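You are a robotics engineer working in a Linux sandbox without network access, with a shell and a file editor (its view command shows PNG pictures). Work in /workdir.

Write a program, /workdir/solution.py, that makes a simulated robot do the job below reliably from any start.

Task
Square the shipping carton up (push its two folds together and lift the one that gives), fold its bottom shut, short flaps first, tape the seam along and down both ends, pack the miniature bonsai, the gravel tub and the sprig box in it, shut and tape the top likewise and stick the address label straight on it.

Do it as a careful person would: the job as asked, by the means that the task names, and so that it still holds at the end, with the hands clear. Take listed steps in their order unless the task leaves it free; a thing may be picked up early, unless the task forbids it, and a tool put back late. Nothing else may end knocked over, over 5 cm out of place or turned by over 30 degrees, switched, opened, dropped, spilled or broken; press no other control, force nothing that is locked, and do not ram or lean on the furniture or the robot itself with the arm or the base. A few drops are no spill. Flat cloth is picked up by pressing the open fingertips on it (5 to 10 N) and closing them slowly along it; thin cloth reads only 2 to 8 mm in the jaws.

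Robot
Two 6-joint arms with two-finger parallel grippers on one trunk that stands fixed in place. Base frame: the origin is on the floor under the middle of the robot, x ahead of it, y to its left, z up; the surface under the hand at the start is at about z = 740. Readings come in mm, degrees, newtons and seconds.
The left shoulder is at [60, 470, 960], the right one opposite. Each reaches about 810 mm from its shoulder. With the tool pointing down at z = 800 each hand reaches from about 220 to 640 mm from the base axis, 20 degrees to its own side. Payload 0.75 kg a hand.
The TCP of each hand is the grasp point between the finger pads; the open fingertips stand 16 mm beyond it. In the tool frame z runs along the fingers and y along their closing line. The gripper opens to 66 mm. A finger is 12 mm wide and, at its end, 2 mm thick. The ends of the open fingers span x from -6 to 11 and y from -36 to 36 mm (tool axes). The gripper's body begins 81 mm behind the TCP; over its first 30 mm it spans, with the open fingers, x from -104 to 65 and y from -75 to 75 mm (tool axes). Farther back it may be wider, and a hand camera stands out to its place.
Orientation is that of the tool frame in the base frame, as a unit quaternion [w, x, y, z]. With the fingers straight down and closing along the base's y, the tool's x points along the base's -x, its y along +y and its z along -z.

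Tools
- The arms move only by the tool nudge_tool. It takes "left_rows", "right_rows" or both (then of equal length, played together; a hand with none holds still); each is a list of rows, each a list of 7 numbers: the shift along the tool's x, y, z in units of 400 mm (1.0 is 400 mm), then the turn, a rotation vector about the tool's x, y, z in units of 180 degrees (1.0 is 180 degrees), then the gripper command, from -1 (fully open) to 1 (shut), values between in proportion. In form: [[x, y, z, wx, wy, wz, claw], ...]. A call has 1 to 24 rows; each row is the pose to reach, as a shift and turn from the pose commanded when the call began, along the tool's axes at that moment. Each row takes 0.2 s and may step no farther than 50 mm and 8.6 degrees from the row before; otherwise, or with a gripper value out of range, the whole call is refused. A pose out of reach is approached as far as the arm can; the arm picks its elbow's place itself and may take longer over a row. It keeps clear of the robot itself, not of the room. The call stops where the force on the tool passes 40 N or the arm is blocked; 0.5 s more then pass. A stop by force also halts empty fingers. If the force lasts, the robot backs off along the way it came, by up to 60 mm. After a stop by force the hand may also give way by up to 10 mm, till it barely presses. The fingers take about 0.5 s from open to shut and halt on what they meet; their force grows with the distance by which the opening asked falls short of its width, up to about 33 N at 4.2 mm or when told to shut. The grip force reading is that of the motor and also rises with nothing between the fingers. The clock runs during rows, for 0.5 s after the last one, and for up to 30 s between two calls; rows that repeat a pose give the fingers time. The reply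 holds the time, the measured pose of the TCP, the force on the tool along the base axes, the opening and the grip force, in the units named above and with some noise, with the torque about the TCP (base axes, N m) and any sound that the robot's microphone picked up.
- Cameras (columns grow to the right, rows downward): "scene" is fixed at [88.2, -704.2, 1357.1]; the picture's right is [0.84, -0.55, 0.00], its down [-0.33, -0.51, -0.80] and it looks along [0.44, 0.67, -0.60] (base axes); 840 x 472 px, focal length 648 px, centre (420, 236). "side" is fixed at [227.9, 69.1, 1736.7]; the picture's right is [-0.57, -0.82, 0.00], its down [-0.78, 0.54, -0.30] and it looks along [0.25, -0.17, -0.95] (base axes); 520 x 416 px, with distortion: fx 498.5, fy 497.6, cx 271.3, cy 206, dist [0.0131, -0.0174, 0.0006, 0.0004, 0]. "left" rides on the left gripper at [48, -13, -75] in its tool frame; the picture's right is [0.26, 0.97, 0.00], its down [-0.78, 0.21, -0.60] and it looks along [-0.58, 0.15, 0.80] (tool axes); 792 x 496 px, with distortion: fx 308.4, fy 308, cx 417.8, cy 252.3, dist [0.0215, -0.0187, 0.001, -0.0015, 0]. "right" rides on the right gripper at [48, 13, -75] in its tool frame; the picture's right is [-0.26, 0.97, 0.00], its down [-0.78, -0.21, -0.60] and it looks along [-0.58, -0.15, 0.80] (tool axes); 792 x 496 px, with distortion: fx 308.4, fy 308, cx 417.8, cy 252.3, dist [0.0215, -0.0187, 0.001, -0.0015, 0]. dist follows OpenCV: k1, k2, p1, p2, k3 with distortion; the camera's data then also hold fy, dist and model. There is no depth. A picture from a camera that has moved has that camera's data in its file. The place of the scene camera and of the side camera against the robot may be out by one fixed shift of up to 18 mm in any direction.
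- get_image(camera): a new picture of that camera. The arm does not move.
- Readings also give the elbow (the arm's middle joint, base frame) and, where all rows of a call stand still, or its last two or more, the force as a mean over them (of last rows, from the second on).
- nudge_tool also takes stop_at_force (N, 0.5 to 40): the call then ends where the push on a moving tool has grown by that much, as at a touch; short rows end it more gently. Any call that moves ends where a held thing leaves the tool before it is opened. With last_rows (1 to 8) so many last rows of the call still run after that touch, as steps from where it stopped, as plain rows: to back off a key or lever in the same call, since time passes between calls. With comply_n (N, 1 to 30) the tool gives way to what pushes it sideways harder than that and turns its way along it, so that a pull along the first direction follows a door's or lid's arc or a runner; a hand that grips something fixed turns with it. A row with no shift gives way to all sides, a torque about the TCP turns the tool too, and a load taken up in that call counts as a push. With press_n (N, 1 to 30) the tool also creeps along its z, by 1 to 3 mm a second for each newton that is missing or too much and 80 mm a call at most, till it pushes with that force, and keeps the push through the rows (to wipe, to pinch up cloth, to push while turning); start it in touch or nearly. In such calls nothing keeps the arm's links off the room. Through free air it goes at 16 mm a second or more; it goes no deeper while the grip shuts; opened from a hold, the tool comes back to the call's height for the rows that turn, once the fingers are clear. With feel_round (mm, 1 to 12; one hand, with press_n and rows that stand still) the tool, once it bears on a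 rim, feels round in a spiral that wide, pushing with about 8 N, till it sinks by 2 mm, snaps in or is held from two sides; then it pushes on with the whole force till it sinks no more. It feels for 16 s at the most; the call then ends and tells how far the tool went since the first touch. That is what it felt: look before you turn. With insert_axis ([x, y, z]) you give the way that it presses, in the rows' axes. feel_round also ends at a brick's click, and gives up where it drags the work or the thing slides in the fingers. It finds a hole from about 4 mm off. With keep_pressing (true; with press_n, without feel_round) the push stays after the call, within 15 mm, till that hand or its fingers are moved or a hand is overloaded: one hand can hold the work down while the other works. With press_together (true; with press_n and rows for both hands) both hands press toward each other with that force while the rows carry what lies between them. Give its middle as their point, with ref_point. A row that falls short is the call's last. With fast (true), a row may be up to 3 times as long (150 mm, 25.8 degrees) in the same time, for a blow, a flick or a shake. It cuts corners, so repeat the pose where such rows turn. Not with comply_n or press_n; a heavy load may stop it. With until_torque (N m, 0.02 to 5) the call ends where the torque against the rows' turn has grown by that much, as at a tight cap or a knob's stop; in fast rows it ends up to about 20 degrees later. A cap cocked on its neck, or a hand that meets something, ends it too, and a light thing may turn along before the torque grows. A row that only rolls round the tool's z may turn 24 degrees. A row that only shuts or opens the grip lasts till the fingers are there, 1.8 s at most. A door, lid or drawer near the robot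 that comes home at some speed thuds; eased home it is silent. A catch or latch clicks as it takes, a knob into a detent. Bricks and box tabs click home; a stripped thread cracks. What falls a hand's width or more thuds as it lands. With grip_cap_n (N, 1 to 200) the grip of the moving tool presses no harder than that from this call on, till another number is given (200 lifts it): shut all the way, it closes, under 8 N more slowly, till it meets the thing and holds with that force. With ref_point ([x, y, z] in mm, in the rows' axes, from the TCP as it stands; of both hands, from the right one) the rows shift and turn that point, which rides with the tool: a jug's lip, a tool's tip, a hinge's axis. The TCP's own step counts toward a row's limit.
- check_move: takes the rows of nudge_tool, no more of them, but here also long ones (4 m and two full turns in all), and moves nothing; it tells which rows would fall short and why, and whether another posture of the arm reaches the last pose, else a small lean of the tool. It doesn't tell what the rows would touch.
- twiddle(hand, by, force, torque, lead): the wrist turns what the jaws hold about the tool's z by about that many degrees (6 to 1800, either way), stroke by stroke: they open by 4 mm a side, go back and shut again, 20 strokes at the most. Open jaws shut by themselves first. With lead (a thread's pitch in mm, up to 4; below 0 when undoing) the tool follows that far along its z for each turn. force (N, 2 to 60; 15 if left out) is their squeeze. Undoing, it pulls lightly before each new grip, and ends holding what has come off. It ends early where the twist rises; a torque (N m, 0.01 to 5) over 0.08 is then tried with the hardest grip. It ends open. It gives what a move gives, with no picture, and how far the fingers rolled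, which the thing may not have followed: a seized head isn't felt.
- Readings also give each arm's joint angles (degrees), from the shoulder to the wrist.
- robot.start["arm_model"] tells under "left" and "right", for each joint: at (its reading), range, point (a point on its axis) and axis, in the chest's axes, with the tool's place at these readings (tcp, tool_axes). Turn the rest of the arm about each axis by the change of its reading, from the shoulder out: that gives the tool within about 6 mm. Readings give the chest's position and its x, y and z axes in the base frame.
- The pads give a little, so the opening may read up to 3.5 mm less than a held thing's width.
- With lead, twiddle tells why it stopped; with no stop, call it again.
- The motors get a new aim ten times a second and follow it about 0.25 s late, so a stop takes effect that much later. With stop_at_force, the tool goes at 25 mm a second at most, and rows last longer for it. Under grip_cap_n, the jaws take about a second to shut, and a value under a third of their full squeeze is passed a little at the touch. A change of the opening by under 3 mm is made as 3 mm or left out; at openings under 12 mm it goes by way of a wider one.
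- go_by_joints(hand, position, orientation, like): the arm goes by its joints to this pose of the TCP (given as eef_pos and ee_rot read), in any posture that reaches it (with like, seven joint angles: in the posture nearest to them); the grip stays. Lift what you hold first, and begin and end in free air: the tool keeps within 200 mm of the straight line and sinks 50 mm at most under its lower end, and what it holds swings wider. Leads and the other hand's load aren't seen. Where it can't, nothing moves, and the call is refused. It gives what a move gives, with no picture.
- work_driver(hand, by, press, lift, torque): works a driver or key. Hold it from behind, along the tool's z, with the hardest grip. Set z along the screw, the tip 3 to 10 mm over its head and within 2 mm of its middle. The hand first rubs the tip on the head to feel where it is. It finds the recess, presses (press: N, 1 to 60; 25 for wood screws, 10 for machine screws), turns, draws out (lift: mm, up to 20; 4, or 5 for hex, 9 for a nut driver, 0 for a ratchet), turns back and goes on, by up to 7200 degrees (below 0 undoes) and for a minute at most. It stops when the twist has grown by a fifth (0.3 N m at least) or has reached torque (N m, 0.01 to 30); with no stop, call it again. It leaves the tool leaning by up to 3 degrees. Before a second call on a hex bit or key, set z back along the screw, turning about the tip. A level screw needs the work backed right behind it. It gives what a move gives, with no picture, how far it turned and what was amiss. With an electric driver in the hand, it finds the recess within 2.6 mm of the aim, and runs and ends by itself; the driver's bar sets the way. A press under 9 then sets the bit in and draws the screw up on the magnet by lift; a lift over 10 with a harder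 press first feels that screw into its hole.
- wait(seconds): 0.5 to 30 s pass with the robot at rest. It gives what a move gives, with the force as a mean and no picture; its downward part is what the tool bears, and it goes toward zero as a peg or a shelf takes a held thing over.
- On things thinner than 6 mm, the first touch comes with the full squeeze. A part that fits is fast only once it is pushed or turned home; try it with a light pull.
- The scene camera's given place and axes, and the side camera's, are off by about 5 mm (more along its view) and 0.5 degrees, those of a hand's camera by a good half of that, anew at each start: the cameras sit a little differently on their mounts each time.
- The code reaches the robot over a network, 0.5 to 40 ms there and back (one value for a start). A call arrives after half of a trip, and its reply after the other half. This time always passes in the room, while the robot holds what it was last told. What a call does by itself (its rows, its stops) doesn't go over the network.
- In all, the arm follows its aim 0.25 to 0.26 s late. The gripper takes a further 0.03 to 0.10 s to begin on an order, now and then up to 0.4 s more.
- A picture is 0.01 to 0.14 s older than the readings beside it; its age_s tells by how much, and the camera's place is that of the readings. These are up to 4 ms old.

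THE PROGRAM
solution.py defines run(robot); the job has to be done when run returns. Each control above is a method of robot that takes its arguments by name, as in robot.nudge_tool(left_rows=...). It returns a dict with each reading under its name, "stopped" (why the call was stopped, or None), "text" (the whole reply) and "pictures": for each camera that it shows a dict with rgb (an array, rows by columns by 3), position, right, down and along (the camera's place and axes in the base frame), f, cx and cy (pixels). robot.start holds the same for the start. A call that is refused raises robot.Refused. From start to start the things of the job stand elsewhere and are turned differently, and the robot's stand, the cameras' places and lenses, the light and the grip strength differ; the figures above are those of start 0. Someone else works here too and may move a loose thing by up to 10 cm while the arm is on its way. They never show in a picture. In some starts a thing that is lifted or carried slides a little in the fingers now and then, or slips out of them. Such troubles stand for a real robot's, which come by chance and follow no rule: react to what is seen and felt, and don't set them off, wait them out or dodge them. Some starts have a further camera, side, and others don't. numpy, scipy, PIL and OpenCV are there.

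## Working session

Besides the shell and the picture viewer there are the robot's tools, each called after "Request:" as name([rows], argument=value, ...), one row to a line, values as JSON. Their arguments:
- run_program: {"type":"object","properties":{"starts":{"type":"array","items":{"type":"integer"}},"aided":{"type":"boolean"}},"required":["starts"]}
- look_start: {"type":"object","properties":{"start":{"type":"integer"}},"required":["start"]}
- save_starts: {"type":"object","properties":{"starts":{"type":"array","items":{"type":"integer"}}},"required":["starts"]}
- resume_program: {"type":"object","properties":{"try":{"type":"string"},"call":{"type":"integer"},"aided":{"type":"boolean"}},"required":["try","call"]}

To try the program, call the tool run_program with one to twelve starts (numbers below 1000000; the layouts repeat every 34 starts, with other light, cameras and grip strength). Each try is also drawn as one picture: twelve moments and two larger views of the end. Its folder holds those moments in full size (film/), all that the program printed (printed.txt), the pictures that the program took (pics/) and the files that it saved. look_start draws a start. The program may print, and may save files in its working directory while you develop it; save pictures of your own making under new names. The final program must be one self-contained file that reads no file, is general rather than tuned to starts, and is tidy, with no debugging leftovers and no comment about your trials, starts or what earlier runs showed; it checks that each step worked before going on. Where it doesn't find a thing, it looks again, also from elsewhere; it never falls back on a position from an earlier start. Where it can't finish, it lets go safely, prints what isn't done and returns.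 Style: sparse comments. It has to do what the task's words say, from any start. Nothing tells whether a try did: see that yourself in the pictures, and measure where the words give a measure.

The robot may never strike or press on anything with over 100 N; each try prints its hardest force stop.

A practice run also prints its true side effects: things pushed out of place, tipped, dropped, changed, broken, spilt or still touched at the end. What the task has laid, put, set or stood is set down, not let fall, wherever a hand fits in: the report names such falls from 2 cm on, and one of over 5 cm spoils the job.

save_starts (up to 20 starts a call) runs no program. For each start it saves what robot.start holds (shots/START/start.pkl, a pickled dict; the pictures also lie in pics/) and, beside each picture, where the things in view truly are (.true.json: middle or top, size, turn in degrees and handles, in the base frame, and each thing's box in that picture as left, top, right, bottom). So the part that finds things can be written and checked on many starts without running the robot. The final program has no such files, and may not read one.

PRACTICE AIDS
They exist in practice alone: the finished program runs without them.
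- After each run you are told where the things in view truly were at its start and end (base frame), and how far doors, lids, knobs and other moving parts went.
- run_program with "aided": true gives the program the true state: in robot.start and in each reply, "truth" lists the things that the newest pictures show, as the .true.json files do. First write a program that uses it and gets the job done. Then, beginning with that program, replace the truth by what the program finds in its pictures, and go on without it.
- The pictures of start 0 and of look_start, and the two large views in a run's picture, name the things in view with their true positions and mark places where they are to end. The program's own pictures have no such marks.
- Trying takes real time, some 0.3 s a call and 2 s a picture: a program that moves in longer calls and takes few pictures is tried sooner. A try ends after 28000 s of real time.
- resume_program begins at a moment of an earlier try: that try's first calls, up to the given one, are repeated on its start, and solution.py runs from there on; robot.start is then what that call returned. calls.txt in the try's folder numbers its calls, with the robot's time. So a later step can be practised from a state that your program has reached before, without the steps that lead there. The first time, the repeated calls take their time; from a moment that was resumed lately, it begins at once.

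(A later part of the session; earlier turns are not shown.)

Request:
run_program(starts=[66,78,34,35,37,38,39,40], aided=true)

```text
start 66: the program ran to its end; ended at 1328 s after 1102 calls; force stops 0; side effects: none; picture: runs/107_start66/film.png
truly, at the start (base frame, mm): shipping carton middle [544.0, -192.0, 742.0], turned -82.0 degrees; miniature bonsai middle [324.0, -3.0, 783.0], turned -133.0 degrees; shipping carton inside top [494.0, -199.0, 818.0], turned -82.0 degrees; gravel tub middle [474.0, 196.0, 771.0], turned -79.0 degrees; sprig box middle [419.0, 4.0, 757.0], turned 110.0 degrees; address label middle [578.0, 81.0, 815.0], turned -74.0 degrees; shipping carton left bottom flap middle [450.0, -169.0, 748.0], turned to 0.0 degrees (shut 90.0, open 0.0); shipping carton front bottom flap middle [451.0, -205.0, 742.0], turned to 0.0 degrees (shut 90.0, open 0.0); label feeder middle [603.0, 89.0, 777.0], turned -74.0 degrees; shipping carton back bottom flap middle [471.0, -353.0, 751.0], turned to 0.0 degrees (shut 90.0, open 0.0); shipping carton left wall middle [539.0, -157.0, 748.0], turned to 2.0 degrees (shut 90.0, open 0.0); shipping carton right bottom flap middle [480.0, -387.0, 744.0], turned to -0.0 degrees (shut 90.0, open 0.0); shipping carton back wall middle [564.0, -340.0, 751.0], turned to 178.0 degrees (shut 90.0, open 0.0); shipping carton right wall middle [569.0, -375.0, 744.0], turned to 2.0 degrees (shut 90.0, open 0.0); shipping carton left top flap middle [628.0, -145.0, 748.0], turned to 0.0 degrees (shut 90.0, open 0.0); shipping carton front top flap middle [637.0, -179.0, 742.0], turned to 0.0 degrees (shut 90.0, open 0.0)
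truly, at the end (base frame, mm): shipping carton middle [436.0, -124.0, 797.0], turned -49.0 degrees; miniature bonsai middle [388.0, -184.0, 788.0], turned 67.0 degrees; shipping carton inside top [378.0, -174.0, 748.0], turned -49.0 degrees; gravel tub middle [433.0, -232.0, 778.0], turned 81.0 degrees; sprig box middle [336.0, -131.0, 765.0], turned -52.0 degrees; address label middle [367.0, -190.0, 855.0], turned -138.0 degrees; shipping carton right top flap middle [427.0, -231.0, 849.0], turned to 90.0 degrees (shut 90.0, open 0.0); shipping carton back top flap middle [350.0, -201.0, 853.0], turned to 90.3 degrees (shut 90.0, open 0.0); shipping carton back wall middle [321.0, -226.0, 797.0], turned to 90.6 degrees (shut 90.0, open 0.0); shipping carton right wall middle [452.0, -259.0, 797.0], turned to 89.4 degrees (shut 90.0, open 0.0); shipping carton front top flap middle [407.0, -149.0, 853.0], turned to 90.2 degrees (shut 90.0, open 0.0); shipping carton left top flap middle [330.0, -119.0, 849.0], turned to 90.0 degrees (shut 90.0, open 0.0); red tape gun middle [508.0, -593.0, 769.0], turned 35.0 degrees; shipping carton back bottom flap middle [350.0, -201.0, 742.0], turned to 90.0 degrees (shut 90.0, open 0.0); shipping carton front bottom flap middle [407.0, -149.0, 742.0], turned to 90.0 degrees (shut 90.0, open 0.0); shipping carton left wall middle [305.0, -91.0, 797.0], turned to 89.4 degrees (shut 90.0, open 0.0)
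truly, parts that move: shipping carton left bottom flap turns from 90 (shut) to 0 (open) degrees: 0 at the start, 0 to 141.2 on the way, 89.7 at the end; shipping carton front bottom flap turns from 90 (shut) to 0 (open) degrees: 0 at the start, -4.3 to 90.3 on the way, 90 at the end; shipping carton back bottom flap turns from 90 (shut) to 0 (open) degrees: 0 at the start, -6.6 to 90.3 on the way, 90 at the end; shipping carton left wall turns from 90 (shut) to 0 (open) degrees: 2 at the start, 2 to 135 on the way, 89.4 at the end; shipping carton right bottom flap turns from 90 (shut) to 0 (open) degrees: -0 at the start, -3 to 141.1 on the way, 89.7 at the end; shipping carton back wall turns from 90 (shut) to 0 (open) degrees: 178 at the start, 45 to 178 on the way, 90.6 at the end; shipping carton right wall turns from 90 (shut) to 0 (open) degrees: 2 at the start, 2 to 135 on the way, 89.4 at the end; shipping carton left top flap turns from 90 (shut) to 0 (open) degrees: 0 at the start, 0 to 141.1 on the way, 90 at the end

start 78: the program ran to its end; ended at 1368 s after 1183 calls; force stops 0; side effects: none; picture: runs/107_start78/film.png
truly, at the start (base frame, mm): shipping carton middle [461.0, -112.0, 742.0], turned -60.0 degrees; miniature bonsai middle [484.0, 84.0, 783.0], turned 89.0 degrees; shipping carton inside top [418.0, -136.0, 818.0], turned -60.0 degrees; gravel tub middle [493.0, 175.0, 771.0], turned 119.0 degrees; sprig box middle [388.0, 175.0, 757.0], turned -105.0 degrees; address label middle [647.0, 114.0, 815.0], turned -65.0 degrees; shipping carton front bottom flap middle [380.0, -158.0, 742.0], turned to 0.0 degrees (shut 90.0, open 0.0); shipping carton left bottom flap middle [366.0, -126.0, 748.0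], turned to 0.0 degrees (shut 90.0, open 0.0); shipping carton back bottom flap middle [454.0, -289.0, 751.0], turned to 0.0 degrees (shut 90.0, open 0.0); shipping carton left wall middle [444.0, -81.0, 748.0], turned to 2.0 degrees (shut 90.0, open 0.0); shipping carton back wall middle [535.0, -242.0, 751.0], turned to 178.0 degrees (shut 90.0, open 0.0); shipping carton right bottom flap middle [474.0, -317.0, 744.0], turned to -0.0 degrees (shut 90.0, open 0.0); shipping carton right wall middle [553.0, -273.0, 744.0], turned to 2.0 degrees (shut 90.0, open 0.0); shipping carton left top flap middle [522.0, -37.0, 748.0], turned to 0.0 degrees (shut 90.0, open 0.0); shipping carton front top flap middle [543.0, -66.0, 742.0], turned to 0.0 degrees (shut 90.0, open 0.0); shipping carton back top flap middle [617.0, -196.0, 751.0], turned to 0.0 degrees (shut 90.0, open 0.0)
truly, at the end (base frame, mm): miniature bonsai middle [399.0, -235.0, 773.0], turned -162.0 degrees; shipping carton inside top [387.0, -165.0, 748.0], turned -47.0 degrees; gravel tub middle [450.0, -223.0, 778.0], turned -78.0 degrees; sprig box middle [344.0, -117.0, 765.0], turned 133.0 degrees; address label middle [370.0, -181.0, 855.0], turned -137.0 degrees; shipping carton right top flap middle [437.0, -220.0, 849.0], turned to 90.0 degrees (shut 90.0, open 0.0); shipping carton back top flap middle [359.0, -192.0, 853.0], turned to 90.3 degrees (shut 90.0, open 0.0); shipping carton back wall middle [331.0, -218.0, 797.0], turned to 90.5 degrees (shut 90.0, open 0.0); shipping carton right wall middle [463.0, -248.0, 797.0], turned to 89.5 degrees (shut 90.0, open 0.0); shipping carton front top flap middle [415.0, -139.0, 853.0], turned to 90.3 degrees (shut 90.0, open 0.0); red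 tape gun middle [545.0, -495.0, 769.0], turned 4.0 degrees; shipping carton left top flap middle [338.0, -111.0, 849.0], turned to 90.0 degrees (shut 90.0, open 0.0); shipping carton back bottom flap middle [359.0, -192.0, 742.0], turned to 90.0 degrees (shut 90.0, open 0.0); shipping carton front bottom flap middle [415.0, -139.0, 742.0], turned to 90.0 degrees (shut 90.0, open 0.0); shipping carton left wall middle [311.0, -84.0, 797.0], turned to 89.5 degrees (shut 90.0, open 0.0); shipping carton left bottom flap middle [338.0, -111.0, 745.0], turned to 89.7 degrees (shut 90.0, open 0.0)
truly, parts that move: shipping carton front bottom flap turns from 90 (shut) to 0 (open) degrees: 0 at the start, -3.1 to 90.3 on the way, 90 at the end; shipping carton left bottom flap turns from 90 (shut) to 0 (open) degrees: 0 at the start, 0 to 141.3 on the way, 89.7 at the end; shipping carton back bottom flap turns from 90 (shut) to 0 (open) degrees: 0 at the start, -6.5 to 90.3 on the way, 90 at the end; shipping carton left wall turns from 90 (shut) to 0 (open) degrees: 2 at the start, 2 to 135 on the way, 89.5 at the end; shipping carton back wall turns from 90 (shut) to 0 (open) degrees: 178 at the start, 45 to 178 on the way, 90.5 at the end; shipping carton right bottom flap turns from 90 (shut) to 0 (open) degrees: -0 at the start, -0 to 140.6 on the way, 89.7 at the end; shipping carton right wall turns from 90 (shut) to 0 (open) degrees: 2 at the start, 2 to 135 on the way, 89.5 at the end; shipping carton left top flap turns from 90 (shut) to 0 (open) degrees: 0 at the start, -0.9 to 141.5 on the way, 90 at the end

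start 34: the program ran to its end; ended at 1009 s after 687 calls; force stops 0; side effects: none; picture: runs/107_start34/film.png
truly, at the start (base frame, mm): shipping carton middle [378.0, -83.0, 742.0], turned -62.0 degrees; miniature bonsai middle [362.0, 198.0, 783.0], turned 145.0 degrees; shipping carton inside top [334.0, -106.0, 818.0], turned -62.0 degrees; gravel tub middle [288.0, 104.0, 771.0], turned -175.0 degrees; sprig box middle [497.0, 205.0, 757.0], turned 128.0 degrees; address label middle [607.0, 207.0, 815.0], turned -89.0 degrees; shipping carton left bottom flap middle [282.0, -94.0, 748.0], turned to 0.0 degrees (shut 90.0, open 0.0); shipping carton front bottom flap middle [294.0, -127.0, 742.0], turned to 0.0 degrees (shut 90.0, open 0.0); shipping carton left wall middle [361.0, -52.0, 748.0], turned to 2.0 degrees (shut 90.0, open 0.0); shipping carton back bottom flap middle [364.0, -260.0, 751.0], turned to 0.0 degrees (shut 90.0, open 0.0); shipping carton back wall middle [447.0, -216.0, 751.0], turned to 178.0 degrees (shut 90.0, open 0.0); shipping carton left top flap middle [441.0, -11.0, 748.0], turned to 0.0 degrees (shut 90.0, open 0.0); shipping carton front top flap middle [461.0, -40.0, 742.0], turned to 0.0 degrees (shut 90.0, open 0.0); shipping carton back top flap middle [530.0, -173.0, 751.0], turned to 0.0 degrees (shut 90.0, open 0.0)
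truly, at the end (base frame, mm): shipping carton middle [305.0, -216.0, 871.0], turned -54.0 degrees; miniature bonsai middle [364.0, 308.0, 783.0], turned 175.0 degrees; shipping carton inside top [367.0, -171.0, 921.0], turned -54.0 degrees; gravel tub middle [293.0, 409.0, 771.0], turned -132.0 degrees; sprig box middle [491.0, 308.0, 757.0], turned 138.0 degrees; address label middle [607.0, 207.0, 815.0], turned -89.0 degrees; shipping carton right bottom flap middle [414.0, -232.0, 924.0], turned to 88.8 degrees (shut 90.0, open 0.0); shipping carton front bottom flap middle [330.0, -198.0, 950.0], turned to 53.2 degrees (shut 90.0, open 0.0); shipping carton right wall middle [435.0, -264.0, 871.0], turned to 87.5 degrees (shut 90.0, open 0.0); shipping carton back bottom flap middle [409.0, -149.0, 950.0], turned to 53.1 degrees (shut 90.0, open 0.0); shipping carton right top flap middle [435.0, -264.0, 782.0], turned to 1.0 degrees (shut 90.0, open 0.0); shipping carton left bottom flap middle [325.0, -115.0, 924.0], turned to 88.8 degrees (shut 90.0, open 0.0); shipping carton front top flap middle [306.0, -215.0, 778.0], turned to 1.7 degrees (shut 90.0, open 0.0); shipping carton back wall middle [433.0, -131.0, 871.0], turned to 92.5 degrees (shut 90.0, open 0.0); shipping carton left wall middle [304.0, -83.0, 871.0], turned to 87.5 degrees (shut 90.0, open 0.0); shipping carton back top flap middle [433.0, -131.0, 778.0], turned to 0.6 degrees (shut 90.0, open 0.0)
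truly, parts that move: shipping carton left bottom flap turns from 90 (shut) to 0 (open) degrees: 0 at the start, 0 to 140.9 on the way, 88.8 at the end; shipping carton front bottom flap turns from 90 (shut) to 0 (open) degrees: 0 at the start, -1.9 to 90.3 on the way, 53.2 at the end; shipping carton left wall turns from 90 (shut) to 0 (open) degrees: 2 at the start, 2 to 132.4 on the way, 87.5 at the end; shipping carton back bottom flap turns from 90 (shut) to 0 (open) degrees: 0 at the start, -5.7 to 90.3 on the way, 53.1 at the end; shipping carton back wall turns from 90 (shut) to 0 (open) degrees: 178 at the start, 47.6 to 178 on the way, 92.5 at the end; shipping carton left top flap turns from 90 (shut) to 0 (open) degrees: 0 at the start, 0 to 0 on the way, 0 at the end; shipping carton front top flap turns from 90 (shut) to 0 (open) degrees: 0 at the start, 0 to 3.2 on the way, 1.7 at the end; shipping carton back top flap turns from 90 (shut) to 0 (open) degrees: 0 at the start, 0 to 2.9 on the way, 0.6 at the end

start 35: the program ran to its end; ended at 1265 s after 1087 calls; force stops 0; side effects: none; picture: runs/107_start35/film.png
truly, at the start (base frame, mm): shipping carton middle [423.0, -92.0, 742.0], turned -95.0 degrees; miniature bonsai middle [360.0, 124.0, 783.0], turned -84.0 degrees; shipping carton inside top [374.0, -87.0, 818.0], turned -95.0 degrees; gravel tub middle [374.0, 203.0, 771.0], turned 100.0 degrees; sprig box middle [256.0, 223.0, 757.0], turned -91.0 degrees; address label middle [505.0, 170.0, 815.0], turned -90.0 degrees; label feeder middle [531.0, 170.0, 777.0], turned -90.0 degrees; shipping carton left bottom flap middle [337.0, -49.0, 748.0], turned to 0.0 degrees (shut 90.0, open 0.0); shipping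 carton front bottom flap middle [330.0, -84.0, 742.0], turned to 0.0 degrees (shut 90.0, open 0.0); shipping carton left wall middle [426.0, -57.0, 748.0], turned to 2.0 degrees (shut 90.0, open 0.0); shipping carton back bottom flap middle [316.0, -233.0, 751.0], turned to 0.0 degrees (shut 90.0, open 0.0); shipping carton right bottom flap middle [317.0, -268.0, 744.0], turned to -0.0 degrees (shut 90.0, open 0.0); shipping carton back wall middle [410.0, -241.0, 751.0], turned to 178.0 degrees (shut 90.0, open 0.0); shipping carton left top flap middle [516.0, -65.0, 748.0], turned to 0.0 degrees (shut 90.0, open 0.0); shipping carton front top flap middle [517.0, -100.0, 742.0], turned to 0.0 degrees (shut 90.0, open 0.0); shipping carton right wall middle [407.0, -276.0, 744.0], turned to 2.0 degrees (shut 90.0, open 0.0)
truly, at the end (base frame, mm): miniature bonsai middle [381.0, -167.0, 788.0], turned 105.0 degrees; shipping carton inside top [373.0, -160.0, 748.0], turned -48.0 degrees; gravel tub middle [427.0, -220.0, 778.0], turned -93.0 degrees; sprig box middle [331.0, -117.0, 765.0], turned -48.0 degrees; address label middle [360.0, -174.0, 855.0], turned -138.0 degrees; shipping carton right top flap middle [422.0, -215.0, 849.0], turned to 89.9 degrees (shut 90.0, open 0.0); shipping carton back top flap middle [345.0, -187.0, 853.0], turned to 90.3 degrees (shut 90.0, open 0.0); red tape gun middle [416.0, -506.0, 769.0], turned 10.0 degrees; shipping carton back wall middle [316.0, -213.0, 797.0], turned to 90.6 degrees (shut 90.0, open 0.0); shipping carton right wall middle [448.0, -243.0, 797.0], turned to 89.4 degrees (shut 90.0, open 0.0); shipping carton front top flap middle [401.0, -134.0, 853.0], turned to 90.2 degrees (shut 90.0, open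 0.0); shipping carton left top flap middle [324.0, -106.0, 849.0], turned to 90.0 degrees (shut 90.0, open 0.0); shipping carton back bottom flap middle [345.0, -187.0, 742.0], turned to 90.0 degrees (shut 90.0, open 0.0); label feeder middle [531.0, 170.0, 777.0], turned -90.0 degrees; shipping carton front bottom flap middle [401.0, -134.0, 742.0], turned to 90.0 degrees (shut 90.0, open 0.0); shipping carton left wall middle [298.0, -78.0, 797.0], turned to 89.4 degrees (shut 90.0, open 0.0)
truly, parts that move: shipping carton left bottom flap turns from 90 (shut) to 0 (open) degrees: 0 at the start, 0 to 141.5 on the way, 89.7 at the end; shipping carton front bottom flap turns from 90 (shut) to 0 (open) degrees: 0 at the start, -4.2 to 90.3 on the way, 90 at the end; shipping carton left wall turns from 90 (shut) to 0 (open) degrees: 2 at the start, 2 to 134.8 on the way, 89.4 at the end; shipping carton back bottom flap turns from 90 (shut) to 0 (open) degrees: 0 at the start, -5.8 to 90.3 on the way, 90 at the end; shipping carton right bottom flap turns from 90 (shut) to 0 (open) degrees: -0 at the start, -0.6 to 140.7 on the way, 89.7 at the end; shipping carton back wall turns from 90 (shut) to 0 (open) degrees: 178 at the start, 45.2 to 178 on the way, 90.6 at the end; shipping carton left top flap turns from 90 (shut) to 0 (open) degrees: 0 at the start, 0 to 141.2 on the way, 90 at the end; shipping carton front top flap turns from 90 (shut) to 0 (open) degrees: 0 at the start, -46.1 to 90.3 on the way, 90.2 at the end

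start 37: the program ran to its end; ended at 1483 s after 1314 calls; force stops 0; side effects: none; picture: runs/107_start37/film.png
truly, at the start (base frame, mm): shipping carton middle [404.0, -180.0, 742.0], turned -64.0 degrees; miniature bonsai middle [388.0, 240.0, 783.0], turned -116.0 degrees; shipping carton inside top [359.0, -202.0, 818.0], turned -64.0 degrees; gravel tub middle [504.0, 5.0, 771.0], turned 164.0 degrees; sprig box middle [349.0, 27.0, 757.0], turned -28.0 degrees; address label middle [603.0, 113.0, 815.0], turned -83.0 degrees; shipping carton left top flap middle [469.0, -109.0, 748.0], turned to 0.0 degrees (shut 90.0, open 0.0); shipping carton left wall middle [388.0, -149.0, 748.0], turned to 2.0 degrees (shut 90.0, open 0.0); label feeder middle [629.0, 116.0, 777.0], turned -83.0 degrees; shipping carton left bottom flap middle [308.0, -188.0, 748.0], turned to 0.0 degrees (shut 90.0, open 0.0); shipping carton front bottom flap middle [319.0, -221.0, 742.0], turned to 0.0 degrees (shut 90.0, open 0.0); shipping carton front top flap middle [488.0, -139.0, 742.0], turned to 0.0 degrees (shut 90.0, open 0.0); shipping carton back bottom flap middle [385.0, -356.0, 751.0], turned to 0.0 degrees (shut 90.0, open 0.0); shipping carton back wall middle [470.0, -315.0, 751.0], turned to 178.0 degrees (shut 90.0, open 0.0); shipping carton right bottom flap middle [404.0, -386.0, 744.0], turned to -0.0 degrees (shut 90.0, open 0.0); shipping carton right wall middle [485.0, -347.0, 744.0], turned to 2.0 degrees (shut 90.0, open 0.0)
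truly, at the end (base frame, mm): shipping carton middle [434.0, -123.0, 797.0], turned -51.0 degrees; miniature bonsai middle [382.0, -179.0, 786.0], turned 38.0 degrees; shipping carton inside top [374.0, -171.0, 748.0], turned -51.0 degrees; gravel tub middle [430.0, -232.0, 778.0], turned -5.0 degrees; sprig box middle [338.0, -122.0, 765.0], turned -54.0 degrees; address label middle [358.0, -181.0, 855.0], turned -141.0 degrees; shipping carton right top flap middle [421.0, -229.0, 849.0], turned to 90.0 degrees (shut 90.0, open 0.0); shipping carton back top flap middle [345.0, -197.0, 853.0], turned to 90.3 degrees (shut 90.0, open 0.0); shipping carton back wall middle [316.0, -221.0, 797.0], turned to 90.5 degrees (shut 90.0, open 0.0); shipping carton right wall middle [445.0, -258.0, 797.0], turned to 89.5 degrees (shut 90.0, open 0.0); shipping carton front top flap middle [404.0, -147.0, 853.0], turned to 90.2 degrees (shut 90.0, open 0.0); red tape gun middle [474.0, -576.0, 769.0], turned -14.0 degrees; shipping carton left top flap middle [328.0, -114.0, 849.0], turned to 90.0 degrees (shut 90.0, open 0.0); shipping carton back bottom flap middle [345.0, -197.0, 742.0], turned to 90.0 degrees (shut 90.0, open 0.0); shipping carton front bottom flap middle [404.0, -147.0, 742.0], turned to 90.0 degrees (shut 90.0, open 0.0); shipping carton left wall middle [304.0, -85.0, 797.0], turned to 89.5 degrees (shut 90.0, open 0.0)
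truly, parts that move: shipping carton left top flap turns from 90 (shut) to 0 (open) degrees: 0 at the start, 0 to 141.5 on the way, 90 at the end; shipping carton left wall turns from 90 (shut) to 0 (open) degrees: 2 at the start, 2 to 135 on the way, 89.5 at the end; shipping carton left bottom flap turns from 90 (shut) to 0 (open) degrees: 0 at the start, 0 to 141 on the way, 89.7 at the end; shipping carton front bottom flap turns from 90 (shut) to 0 (open) degrees: 0 at the start, -4.5 to 90.3 on the way, 90 at the end; shipping carton front top flap turns from 90 (shut) to 0 (open) degrees: 0 at the start, -45.7 to 90.3 on the way, 90.2 at the end; shipping carton back bottom flap turns from 90 (shut) to 0 (open) degrees: 0 at the start, -4.8 to 90.3 on the way, 90 at the end; shipping carton back wall turns from 90 (shut) to 0 (open) degrees: 178 at the start, 45 to 178 on the way, 90.5 at the end; shipping carton right bottom flap turns from 90 (shut) to 0 (open) degrees: -0 at the start, -1.5 to 141.2 on the way, 89.7 at the end

start 38: the program ran to its end; ended at 1304 s after 1130 calls; force stops 0; side effects: none; picture: runs/107_start38/film.png
truly, at the start (base frame, mm): miniature bonsai middle [468.0, 251.0, 783.0], turned 105.0 degrees; shipping carton inside top [360.0, -150.0, 818.0], turned -81.0 degrees; gravel tub middle [618.0, 220.0, 771.0], turned 66.0 degrees; sprig box middle [481.0, 154.0, 757.0], turned -13.0 degrees; address label middle [660.0, 109.0, 815.0], turned -91.0 degrees; shipping carton left bottom flap middle [315.0, -121.0, 748.0], turned to 0.0 degrees (shut 90.0, open 0.0); shipping carton left wall middle [404.0, -108.0, 748.0], turned to 2.0 degrees (shut 90.0, open 0.0); shipping carton front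 bottom flap middle [316.0, -157.0, 742.0], turned to 0.0 degrees (shut 90.0, open 0.0); shipping carton left top flap middle [493.0, -94.0, 748.0], turned to 0.0 degrees (shut 90.0, open 0.0); shipping carton front top flap middle [502.0, -129.0, 742.0], turned to 0.0 degrees (shut 90.0, open 0.0); shipping carton back bottom flap middle [339.0, -305.0, 751.0], turned to 0.0 degrees (shut 90.0, open 0.0); shipping carton back wall middle [432.0, -291.0, 751.0], turned to 178.0 degrees (shut 90.0, open 0.0); shipping carton right bottom flap middle [348.0, -339.0, 744.0], turned to -0.0 degrees (shut 90.0, open 0.0); shipping carton right wall middle [437.0, -326.0, 744.0], turned to 2.0 degrees (shut 90.0, open 0.0); shipping carton back top flap middle [524.0, -277.0, 751.0], turned to 0.0 degrees (shut 90.0, open 0.0); shipping carton right top flap middle [526.0, -312.0, 744.0], turned to -0.0 degrees (shut 90.0, open 0.0)
truly, at the end (base frame, mm): shipping carton middle [440.0, -148.0, 797.0], turned -47.0 degrees; miniature bonsai middle [392.0, -207.0, 786.0], turned -106.0 degrees; gravel tub middle [439.0, -257.0, 778.0], turned 124.0 degrees; sprig box middle [341.0, -155.0, 765.0], turned -48.0 degrees; address label middle [368.0, -211.0, 855.0], turned -137.0 degrees; shipping carton back top flap middle [357.0, -228.0, 853.0], turned to 90.3 degrees (shut 90.0, open 0.0); shipping carton right top flap middle [435.0, -255.0, 849.0], turned to 90.0 degrees (shut 90.0, open 0.0); shipping carton back wall middle [329.0, -254.0, 797.0], turned to 90.7 degrees (shut 90.0, open 0.0); shipping carton right wall middle [461.0, -283.0, 797.0], turned to 89.3 degrees (shut 90.0, open 0.0); shipping carton front top flap middle [412.0, -174.0, 853.0], turned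 to 90.2 degrees (shut 90.0, open 0.0); shipping carton left top flap middle [334.0, -147.0, 849.0], turned to 90.0 degrees (shut 90.0, open 0.0); red tape gun middle [513.0, -492.0, 769.0], turned -5.0 degrees; shipping carton back bottom flap middle [357.0, -228.0, 742.0], turned to 90.0 degrees (shut 90.0, open 0.0); shipping carton left wall middle [308.0, -119.0, 797.0], turned to 89.3 degrees (shut 90.0, open 0.0); shipping carton front bottom flap middle [412.0, -174.0, 742.0], turned to 90.0 degrees (shut 90.0, open 0.0); shipping carton left bottom flap middle [334.0, -147.0, 745.0], turned to 89.7 degrees (shut 90.0, open 0.0)
truly, parts that move: shipping carton left bottom flap turns from 90 (shut) to 0 (open) degrees: 0 at the start, 0 to 140.6 on the way, 89.7 at the end; shipping carton left wall turns from 90 (shut) to 0 (open) degrees: 2 at the start, 2 to 133 on the way, 89.3 at the end; shipping carton front bottom flap turns from 90 (shut) to 0 (open) degrees: 0 at the start, -2.8 to 90.3 on the way, 90 at the end; shipping carton left top flap turns from 90 (shut) to 0 (open) degrees: 0 at the start, 0 to 141 on the way, 90 at the end; shipping carton front top flap turns from 90 (shut) to 0 (open) degrees: 0 at the start, -43.3 to 90.3 on the way, 90.2 at the end; shipping carton back bottom flap turns from 90 (shut) to 0 (open) degrees: 0 at the start, -5.3 to 90.3 on the way, 90 at the end; shipping carton back wall turns from 90 (shut) to 0 (open) degrees: 178 at the start, 47 to 178 on the way, 90.7 at the end; shipping carton right bottom flap turns from 90 (shut) to 0 (open) degrees: -0 at the start, -1 to 141 on the way, 89.7 at the end

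start 39: the program ran to its end; ended at 1108 s after 884 calls; force stops 0; side effects: none; picture: runs/107_start39/film.png
truly, at the start (base frame, mm): shipping carton middle [497.0, -161.0, 742.0], turned -99.0 degrees; miniature bonsai middle [454.0, 189.0, 783.0], turned 51.0 degrees; shipping carton inside top [448.0, -153.0, 818.0], turned -99.0 degrees; gravel tub middle [326.0, 96.0, 771.0], turned 68.0 degrees; sprig box middle [446.0, 62.0, 757.0], turned 128.0 degrees; address label middle [578.0, 71.0, 815.0], turned -73.0 degrees; shipping carton front bottom flap middle [404.0, -146.0, 742.0], turned to 0.0 degrees (shut 90.0, open 0.0); shipping carton back bottom flap middle [381.0, -294.0, 751.0], turned to 0.0 degrees (shut 90.0, open 0.0); shipping carton left bottom flap middle [414.0, -112.0, 748.0], turned to 0.0 degrees (shut 90.0, open 0.0); medium roof middle [610.0, 835.0, 749.0], turned -90.0 degrees; shipping carton back wall middle [473.0, -309.0, 751.0], turned to 178.0 degrees (shut 90.0, open 0.0); shipping carton left wall middle [503.0, -127.0, 748.0], turned to 2.0 degrees (shut 90.0, open 0.0); large roof middle [700.0, 745.0, 751.0], turned -90.0 degrees; shipping carton left top flap middle [591.0, -141.0, 748.0], turned to 0.0 degrees (shut 90.0, open 0.0); pagoda plinth middle [700.0, 835.0, 757.0], turned -90.0 degrees; shipping carton front top flap middle [590.0, -176.0, 742.0], turned to 0.0 degrees (shut 90.0, open 0.0)
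truly, at the end (base frame, mm): shipping carton middle [413.0, 45.0, 797.0], turned -100.0 degrees; miniature bonsai middle [448.0, 213.0, 766.0], turned -27.0 degrees; shipping carton inside top [338.0, 59.0, 748.0], turned -100.0 degrees; gravel tub middle [323.0, -22.0, 778.0], turned -149.0 degrees; sprig box middle [350.0, 116.0, 765.0], turned 80.0 degrees; address label middle [578.0, 71.0, 815.0], turned -73.0 degrees; shipping carton left top flap middle [357.0, 166.0, 887.0], turned to 1.0 degrees (shut 90.0, open 0.0); red tape gun middle [447.0, -512.0, 769.0], turned -1.0 degrees; shipping carton left wall middle [357.0, 167.0, 797.0], turned to 88.4 degrees (shut 90.0, open 0.0); shipping carton back top flap middle [249.0, 71.0, 889.0], turned to -20.4 degrees (shut 90.0, open 0.0); shipping carton right top flap middle [318.0, -54.0, 887.0], turned to -0.8 degrees (shut 90.0, open 0.0); shipping carton left bottom flap middle [352.0, 129.0, 746.0], turned to 89.9 degrees (shut 90.0, open 0.0); shipping carton front top flap middle [427.0, 42.0, 889.0], turned to -20.7 degrees (shut 90.0, open 0.0); shipping carton back wall middle [262.0, 68.0, 797.0], turned to 91.6 degrees (shut 90.0, open 0.0); shipping carton right wall middle [318.0, -53.0, 797.0], turned to 88.4 degrees (shut 90.0, open 0.0)
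truly, parts that move: shipping carton front bottom flap turns from 90 (shut) to 0 (open) degrees: 0 at the start, -4 to 90.3 on the way, 90.2 at the end; shipping carton back bottom flap turns from 90 (shut) to 0 (open) degrees: 0 at the start, -5.8 to 90.3 on the way, 90.2 at the end; shipping carton left bottom flap turns from 90 (shut) to 0 (open) degrees: 0 at the start, 0 to 141.6 on the way, 89.9 at the end; shipping carton back wall turns from 90 (shut) to 0 (open) degrees: 178 at the start, 46.6 to 178 on the way, 91.6 at the end; shipping carton left wall turns from 90 (shut) to 0 (open) degrees: 2 at the start, 2 to 133.4 on the way, 88.4 at the end; shipping carton left top flap turns from 90 (shut) to 0 (open) degrees: 0 at the start, 0 to 1.6 on the way, 1 at the end; shipping carton front top flap turns from 90 (shut) to 0 (open) degrees: 0 at the start, -45.2 to 2.9 on the way, -20.7 at the end; shipping carton back top flap turns from 90 (shut) to 0 (open) degrees: 0 at the start, -45.3 to 3 on the way, -20.4 at the end

start 40: the program ran to its end; ended at 1203 s after 1021 calls; force stops 0; side effects: none; picture: runs/107_start40/film.png
truly, at the start (base frame, mm): shipping carton middle [355.0, -157.0, 742.0], turned -102.0 degrees; miniature bonsai middle [377.0, 239.0, 783.0], turned -178.0 degrees; shipping carton inside top [307.0, -147.0, 818.0], turned -102.0 degrees; gravel tub middle [410.0, 136.0, 771.0], turned -123.0 degrees; sprig box middle [400.0, 27.0, 757.0], turned 110.0 degrees; address label middle [513.0, 216.0, 815.0], turned -109.0 degrees; shipping carton left wall middle [362.0, -123.0, 748.0], turned to 2.0 degrees (shut 90.0, open 0.0); shipping carton left bottom flap middle [274.0, -105.0, 748.0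], turned to 0.0 degrees (shut 90.0, open 0.0); shipping carton front bottom flap middle [263.0, -138.0, 742.0], turned to 0.0 degrees (shut 90.0, open 0.0); label feeder middle [537.0, 207.0, 777.0], turned -109.0 degrees; shipping carton left top flap middle [450.0, -142.0, 748.0], turned to 0.0 degrees (shut 90.0, open 0.0); shipping carton front top flap middle [447.0, -177.0, 742.0], turned to 0.0 degrees (shut 90.0, open 0.0); shipping carton back wall middle [324.0, -304.0, 751.0], turned to 178.0 degrees (shut 90.0, open 0.0); shipping carton back bottom flap middle [233.0, -285.0, 751.0], turned to 0.0 degrees (shut 90.0, open 0.0); shipping carton back top flap middle [416.0, -323.0, 751.0], turned to 0.0 degrees (shut 90.0, open 0.0); leaflet middle [713.0, -123.0, 873.0], turned -86.0 degrees
truly, at the end (base frame, mm): shipping carton middle [439.0, -119.0, 797.0], turned -49.0 degrees; miniature bonsai middle [388.0, -177.0, 786.0], turned -19.0 degrees; gravel tub middle [434.0, -228.0, 778.0], turned 58.0 degrees; sprig box middle [340.0, -122.0, 765.0], turned 131.0 degrees; address label middle [366.0, -180.0, 855.0], turned -138.0 degrees; shipping carton right top flap middle [430.0, -226.0, 849.0], turned to 89.9 degrees (shut 90.0, open 0.0); shipping carton back top flap middle [353.0, -196.0, 853.0], turned to 90.3 degrees (shut 90.0, open 0.0); shipping carton back wall middle [324.0, -221.0, 797.0], turned to 90.6 degrees (shut 90.0, open 0.0); shipping carton right wall middle [455.0, -254.0, 797.0], turned to 89.4 degrees (shut 90.0, open 0.0); red tape gun middle [473.0, -508.0, 769.0], turned 19.0 degrees; shipping carton front top flap middle [410.0, -144.0, 853.0], turned to 90.2 degrees (shut 90.0, open 0.0); shipping carton left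 top flap middle [333.0, -115.0, 849.0], turned to 89.9 degrees (shut 90.0, open 0.0); shipping carton back bottom flap middle [353.0, -196.0, 742.0], turned to 90.0 degrees (shut 90.0, open 0.0); label feeder middle [537.0, 207.0, 777.0], turned -109.0 degrees; shipping carton left wall middle [308.0, -86.0, 797.0], turned to 89.4 degrees (shut 90.0, open 0.0); shipping carton front bottom flap middle [410.0, -144.0, 742.0], turned to 90.0 degrees (shut 90.0, open 0.0)
truly, parts that move: shipping carton left wall turns from 90 (shut) to 0 (open) degrees: 2 at the start, 2 to 134.2 on the way, 89.4 at the end; shipping carton left bottom flap turns from 90 (shut) to 0 (open) degrees: 0 at the start, 0 to 141.3 on the way, 89.7 at the end; shipping carton front bottom flap turns from 90 (shut) to 0 (open) degrees: 0 at the start, -3.1 to 90.3 on the way, 90 at the end; shipping carton left top flap turns from 90 (shut) to 0 (open) degrees: 0 at the start, 0 to 141.1 on the way, 89.9 at the end; shipping carton front top flap turns from 90 (shut) to 0 (open) degrees: 0 at the start, -45.9 to 90.3 on the way, 90.2 at the end; shipping carton back wall turns from 90 (shut) to 0 (open) degrees: 178 at the start, 45.8 to 178 on the way, 90.6 at the end; shipping carton back bottom flap turns from 90 (shut) to 0 (open) degrees: 0 at the start, -6.6 to 90.3 on the way, 90 at the end; shipping carton back top flap turns from 90 (shut) to 0 (open) degrees: 0 at the start, -45 to 90.3 on the way, 90.3 at the end
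```

```bash
cd /workdir; for s in 66 35 37 38 40; do ./out 107_start$s 'Trouble|^[a-z_]+:[0-9]|Not done|right gun' 150 | head -12; done; ./out 107_start34 . 190 | sed -n '/== 6/,$p' | head -70
```

```text
# runs/107_start66
# runs/107_start35
Trouble in the step "make room for the carton": stopped in row 7 (left hand): the held thing left the tool; the commanded pose is now the measured one
make_room:818 set_down:790 move:220 play:204 check:213
# runs/107_start37
Trouble in the step "tape the top": the tape did not take
tape:1411 lay_tape:1238
# runs/107_start38
Trouble in the step "pack the items": stopped in row 4 (left hand): the held thing left the tool; the commanded pose is now the measured one
pack_all:1342 pack:1334 play:204 check:213
# runs/107_start40
== 6 tape the bottom #377
387 track 3 <379,-172,-50.0 s89.2 86,85,39,39> 83 0.6 |T 378,-176 y-50 t90 kb39 kt1 fb39 lb87 lw89 rb87
390 hold 56 0.8 l:-1,-0.8,3.8
392 hold 51 1.3 l:-0.9,0.3,1.9
394 hold 49 2.4 l:-1.1,0.1,5.3
396 hold 44 3 l:-1.7,-0.1,2.8
397 hold 39 3.6 l:0.2,0.8,2.4
399 hold 29 4.1 l:-1.7,-0.2,2.5
400 hold 19.3 4.6 l:-1.5,-0.5,2.3
401 hold 5.1 4.1 l:-1.3,1,-2.3
402 hold 2.7 6.5 l:-1.2,-0.5,10.7
407 track 3 <371,-174,-52.8 s86.3 90,90,90,90> 88 0.6 |T 370,-176 y-55 t90 kb90 fb90 ft2 lb90 lw87 rb90
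410 gun 553,-474,10.9 50,0 |T 552,-476,769 y11 t0
416 opening 22
418 grip -40,-17.4,3.3,50,-0.1,0.3
Trouble in the step "tape the bottom": stopped in row 11 (right hand): the held thing left the tool; the commanded pose is now the measured one
tape:1411 lay_tape:1235 travel:293 play:204 check:213
444 review <370,-172,-53.6 s87.2 90,90,54,54> 94 |T 369,-174 y-54 t90 kb53 fb53 ft2 lb89 lw88 rb89
447 not found tape gun 439,-240,12 0 439,-240,12 0 3,3,3 |T 708,-530,789 y161 t90
450 not found tape gun 399,-500,24 -1.3 399,-500,24 0 3,3,3 |T 708,-530,789 y161 t90
464 not found tape gun 845,-610,-60 24 852,-600,-55 25 2.4,2.6,1.9 |T 708,-530,789 y161 t90
471 not found tape gun 875,-600,-42 18.8 874,-609,-48 26 2.7,3.4,2 |T 708,-530,789 y161 t90
474 not found tape gun 710,-545,156 44 711,-534,156 14.2 1,1.3,0.8 |T -
477 not found tape gun 695,-540,168 38 705,-532,163 15 1.2,1.4,1 |T -
480 not found tape gun 810,-470,-126 21 804,-469,-129 12.4 5.1,5.2,7.2 |T -
483 not found tape gun 400,-525,-24 0 400,-525,-24 0 10,10,8 |T -
486 not found tape gun 760,-500,-30 12.7 751,-501,-22 12 3.5,4.7,2.9 |T -
Trouble in the step "tape the bottom": the tape gun was not found
recover:1438 find:619
508 review <370,-172,-53.5 s87.1 90,90,54,54> 93 |T 369,-174 y-54 t90 kb53 fb53 ft2 lb89 lw88 rb89
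511 not found tape gun 439,-240,6 0 439,-240,6 0 3,3,3 |T 708,-530,789 y161 t90
514 not found tape gun 394,-500,24 -1.7 394,-500,24 0 3,3,3 |T 708,-530,789 y161 t90
528 not found tape gun 845,-610,-60 24 854,-601,-54 27 2.5,2.6,1.9 |T 708,-530,789 y161 t90
535 not found tape gun 875,-600,-42 20 874,-609,-48 28 2.6,3.4,1.9 |T 708,-530,789 y161 t90
538 not found tape gun 710,-545,156 45 711,-535,156 14.1 1,1.3,0.8 |T -
541 not found tape gun 695,-540,168 37 705,-533,163 15.7 1.2,1.4,1 |T -
544 not found tape gun 810,-470,-126 23 804,-469,-129 11.9 5.1,5.2,7.2 |T -
547 not found tape gun 400,-505,-66 0 400,-505,-66 0 10,10,8 |T -
550 not found tape gun 760,-500,-30 12.8 751,-502,-21 13.3 3.5,4.5,2.6 |T -
Trouble in the step "tape the bottom": the tape gun was not found
recover:1438 find:619
572 review <370,-172,-53.6 s87.1 90,90,54,54> 92 |T 369,-174 y-54 t90 kb53 fb53 ft2 lb89 lw88 rb89
575 not found tape gun 419,-245,24 0 419,-245,24 0 3,3,3 |T 708,-530,789 y161 t90
578 not found tape gun 399,-500,24 -2.7 399,-500,24 0 3,3,3 |T 708,-530,789 y161 t90
592 not found tape gun 845,-610,-60 24 853,-602,-55 25 2.3,2.5,1.9 |T 708,-530,789 y161 t90
599 not found tape gun 860,-625,-54 18.8 867,-620,-54 27 2.5,2.6,1.7 |T 708,-530,789 y161 t90
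602 not found tape gun 710,-545,156 44 711,-534,156 14.6 1,1.3,0.8 |T -
605 not found tape gun 695,-540,168 37 705,-534,163 14.2 1.2,1.4,1 |T -
608 not found tape gun 810,-470,-126 21 804,-469,-129 12 5.1,5.2,7.2 |T -
611 not found tape gun 245,-215,-66 0 245,-215,-66 0 10,10,8 |T -
614 not found tape gun 760,-500,-30 12.8 751,-501,-22 12.7 3.6,4.6,2.8 |T -
Trouble in the step "tape the bottom": the tape gun was not found
recover:1438 find:619
636 review <370,-172,-53.5 s87.0 90,90,53,54> 92 |T 369,-174 y-54 t90 kb53 fb53 ft2 lb89 lw88 rb89
639 not found tape gun 394,-255,-168 0 394,-255,-168 0 3,3,3 |T 708,-530,789 y161 t90
642 not found tape gun 394,-500,24 -0.9 394,-500,24 0 3,3,3 |T 708,-530,789 y161 t90
656 not found tape gun 845,-610,-60 24 855,-604,-55 25 2.5,2.8,2 |T 708,-530,789 y161 t90
663 not found tape gun 875,-600,-42 20 873,-608,-48 26 2.8,3.6,2.1 |T 708,-530,789 y161 t90
666 not found tape gun 710,-545,156 45 711,-534,156 14.7 1,1.3,0.8 |T -
669 not found tape gun 700,-540,168 37 706,-532,162 15.8 1.2,1.4,0.9 |T -
672 not found tape gun 320,315,-30 19.7 327,320,-27 9.8 1.4,4.7,7.1 |T -
675 not found tape gun 325,320,-30 21 328,321,-29 5.2 1.6,4.7,7.1 |T -
678 not found tape gun 325,330,-42 14.3 330,330,-41 4.9 2.3,4.3,7 |T -
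Trouble in the step "tape the bottom": the tape gun was not found
recover:1438 find:619
Not done: tape the bottom, put the tape gun back, turn the carton over, spread the top flaps, pack the items, fold the top flaps, tape the top, put the tape gun back again, stick the label o
end 687 1009.5
```

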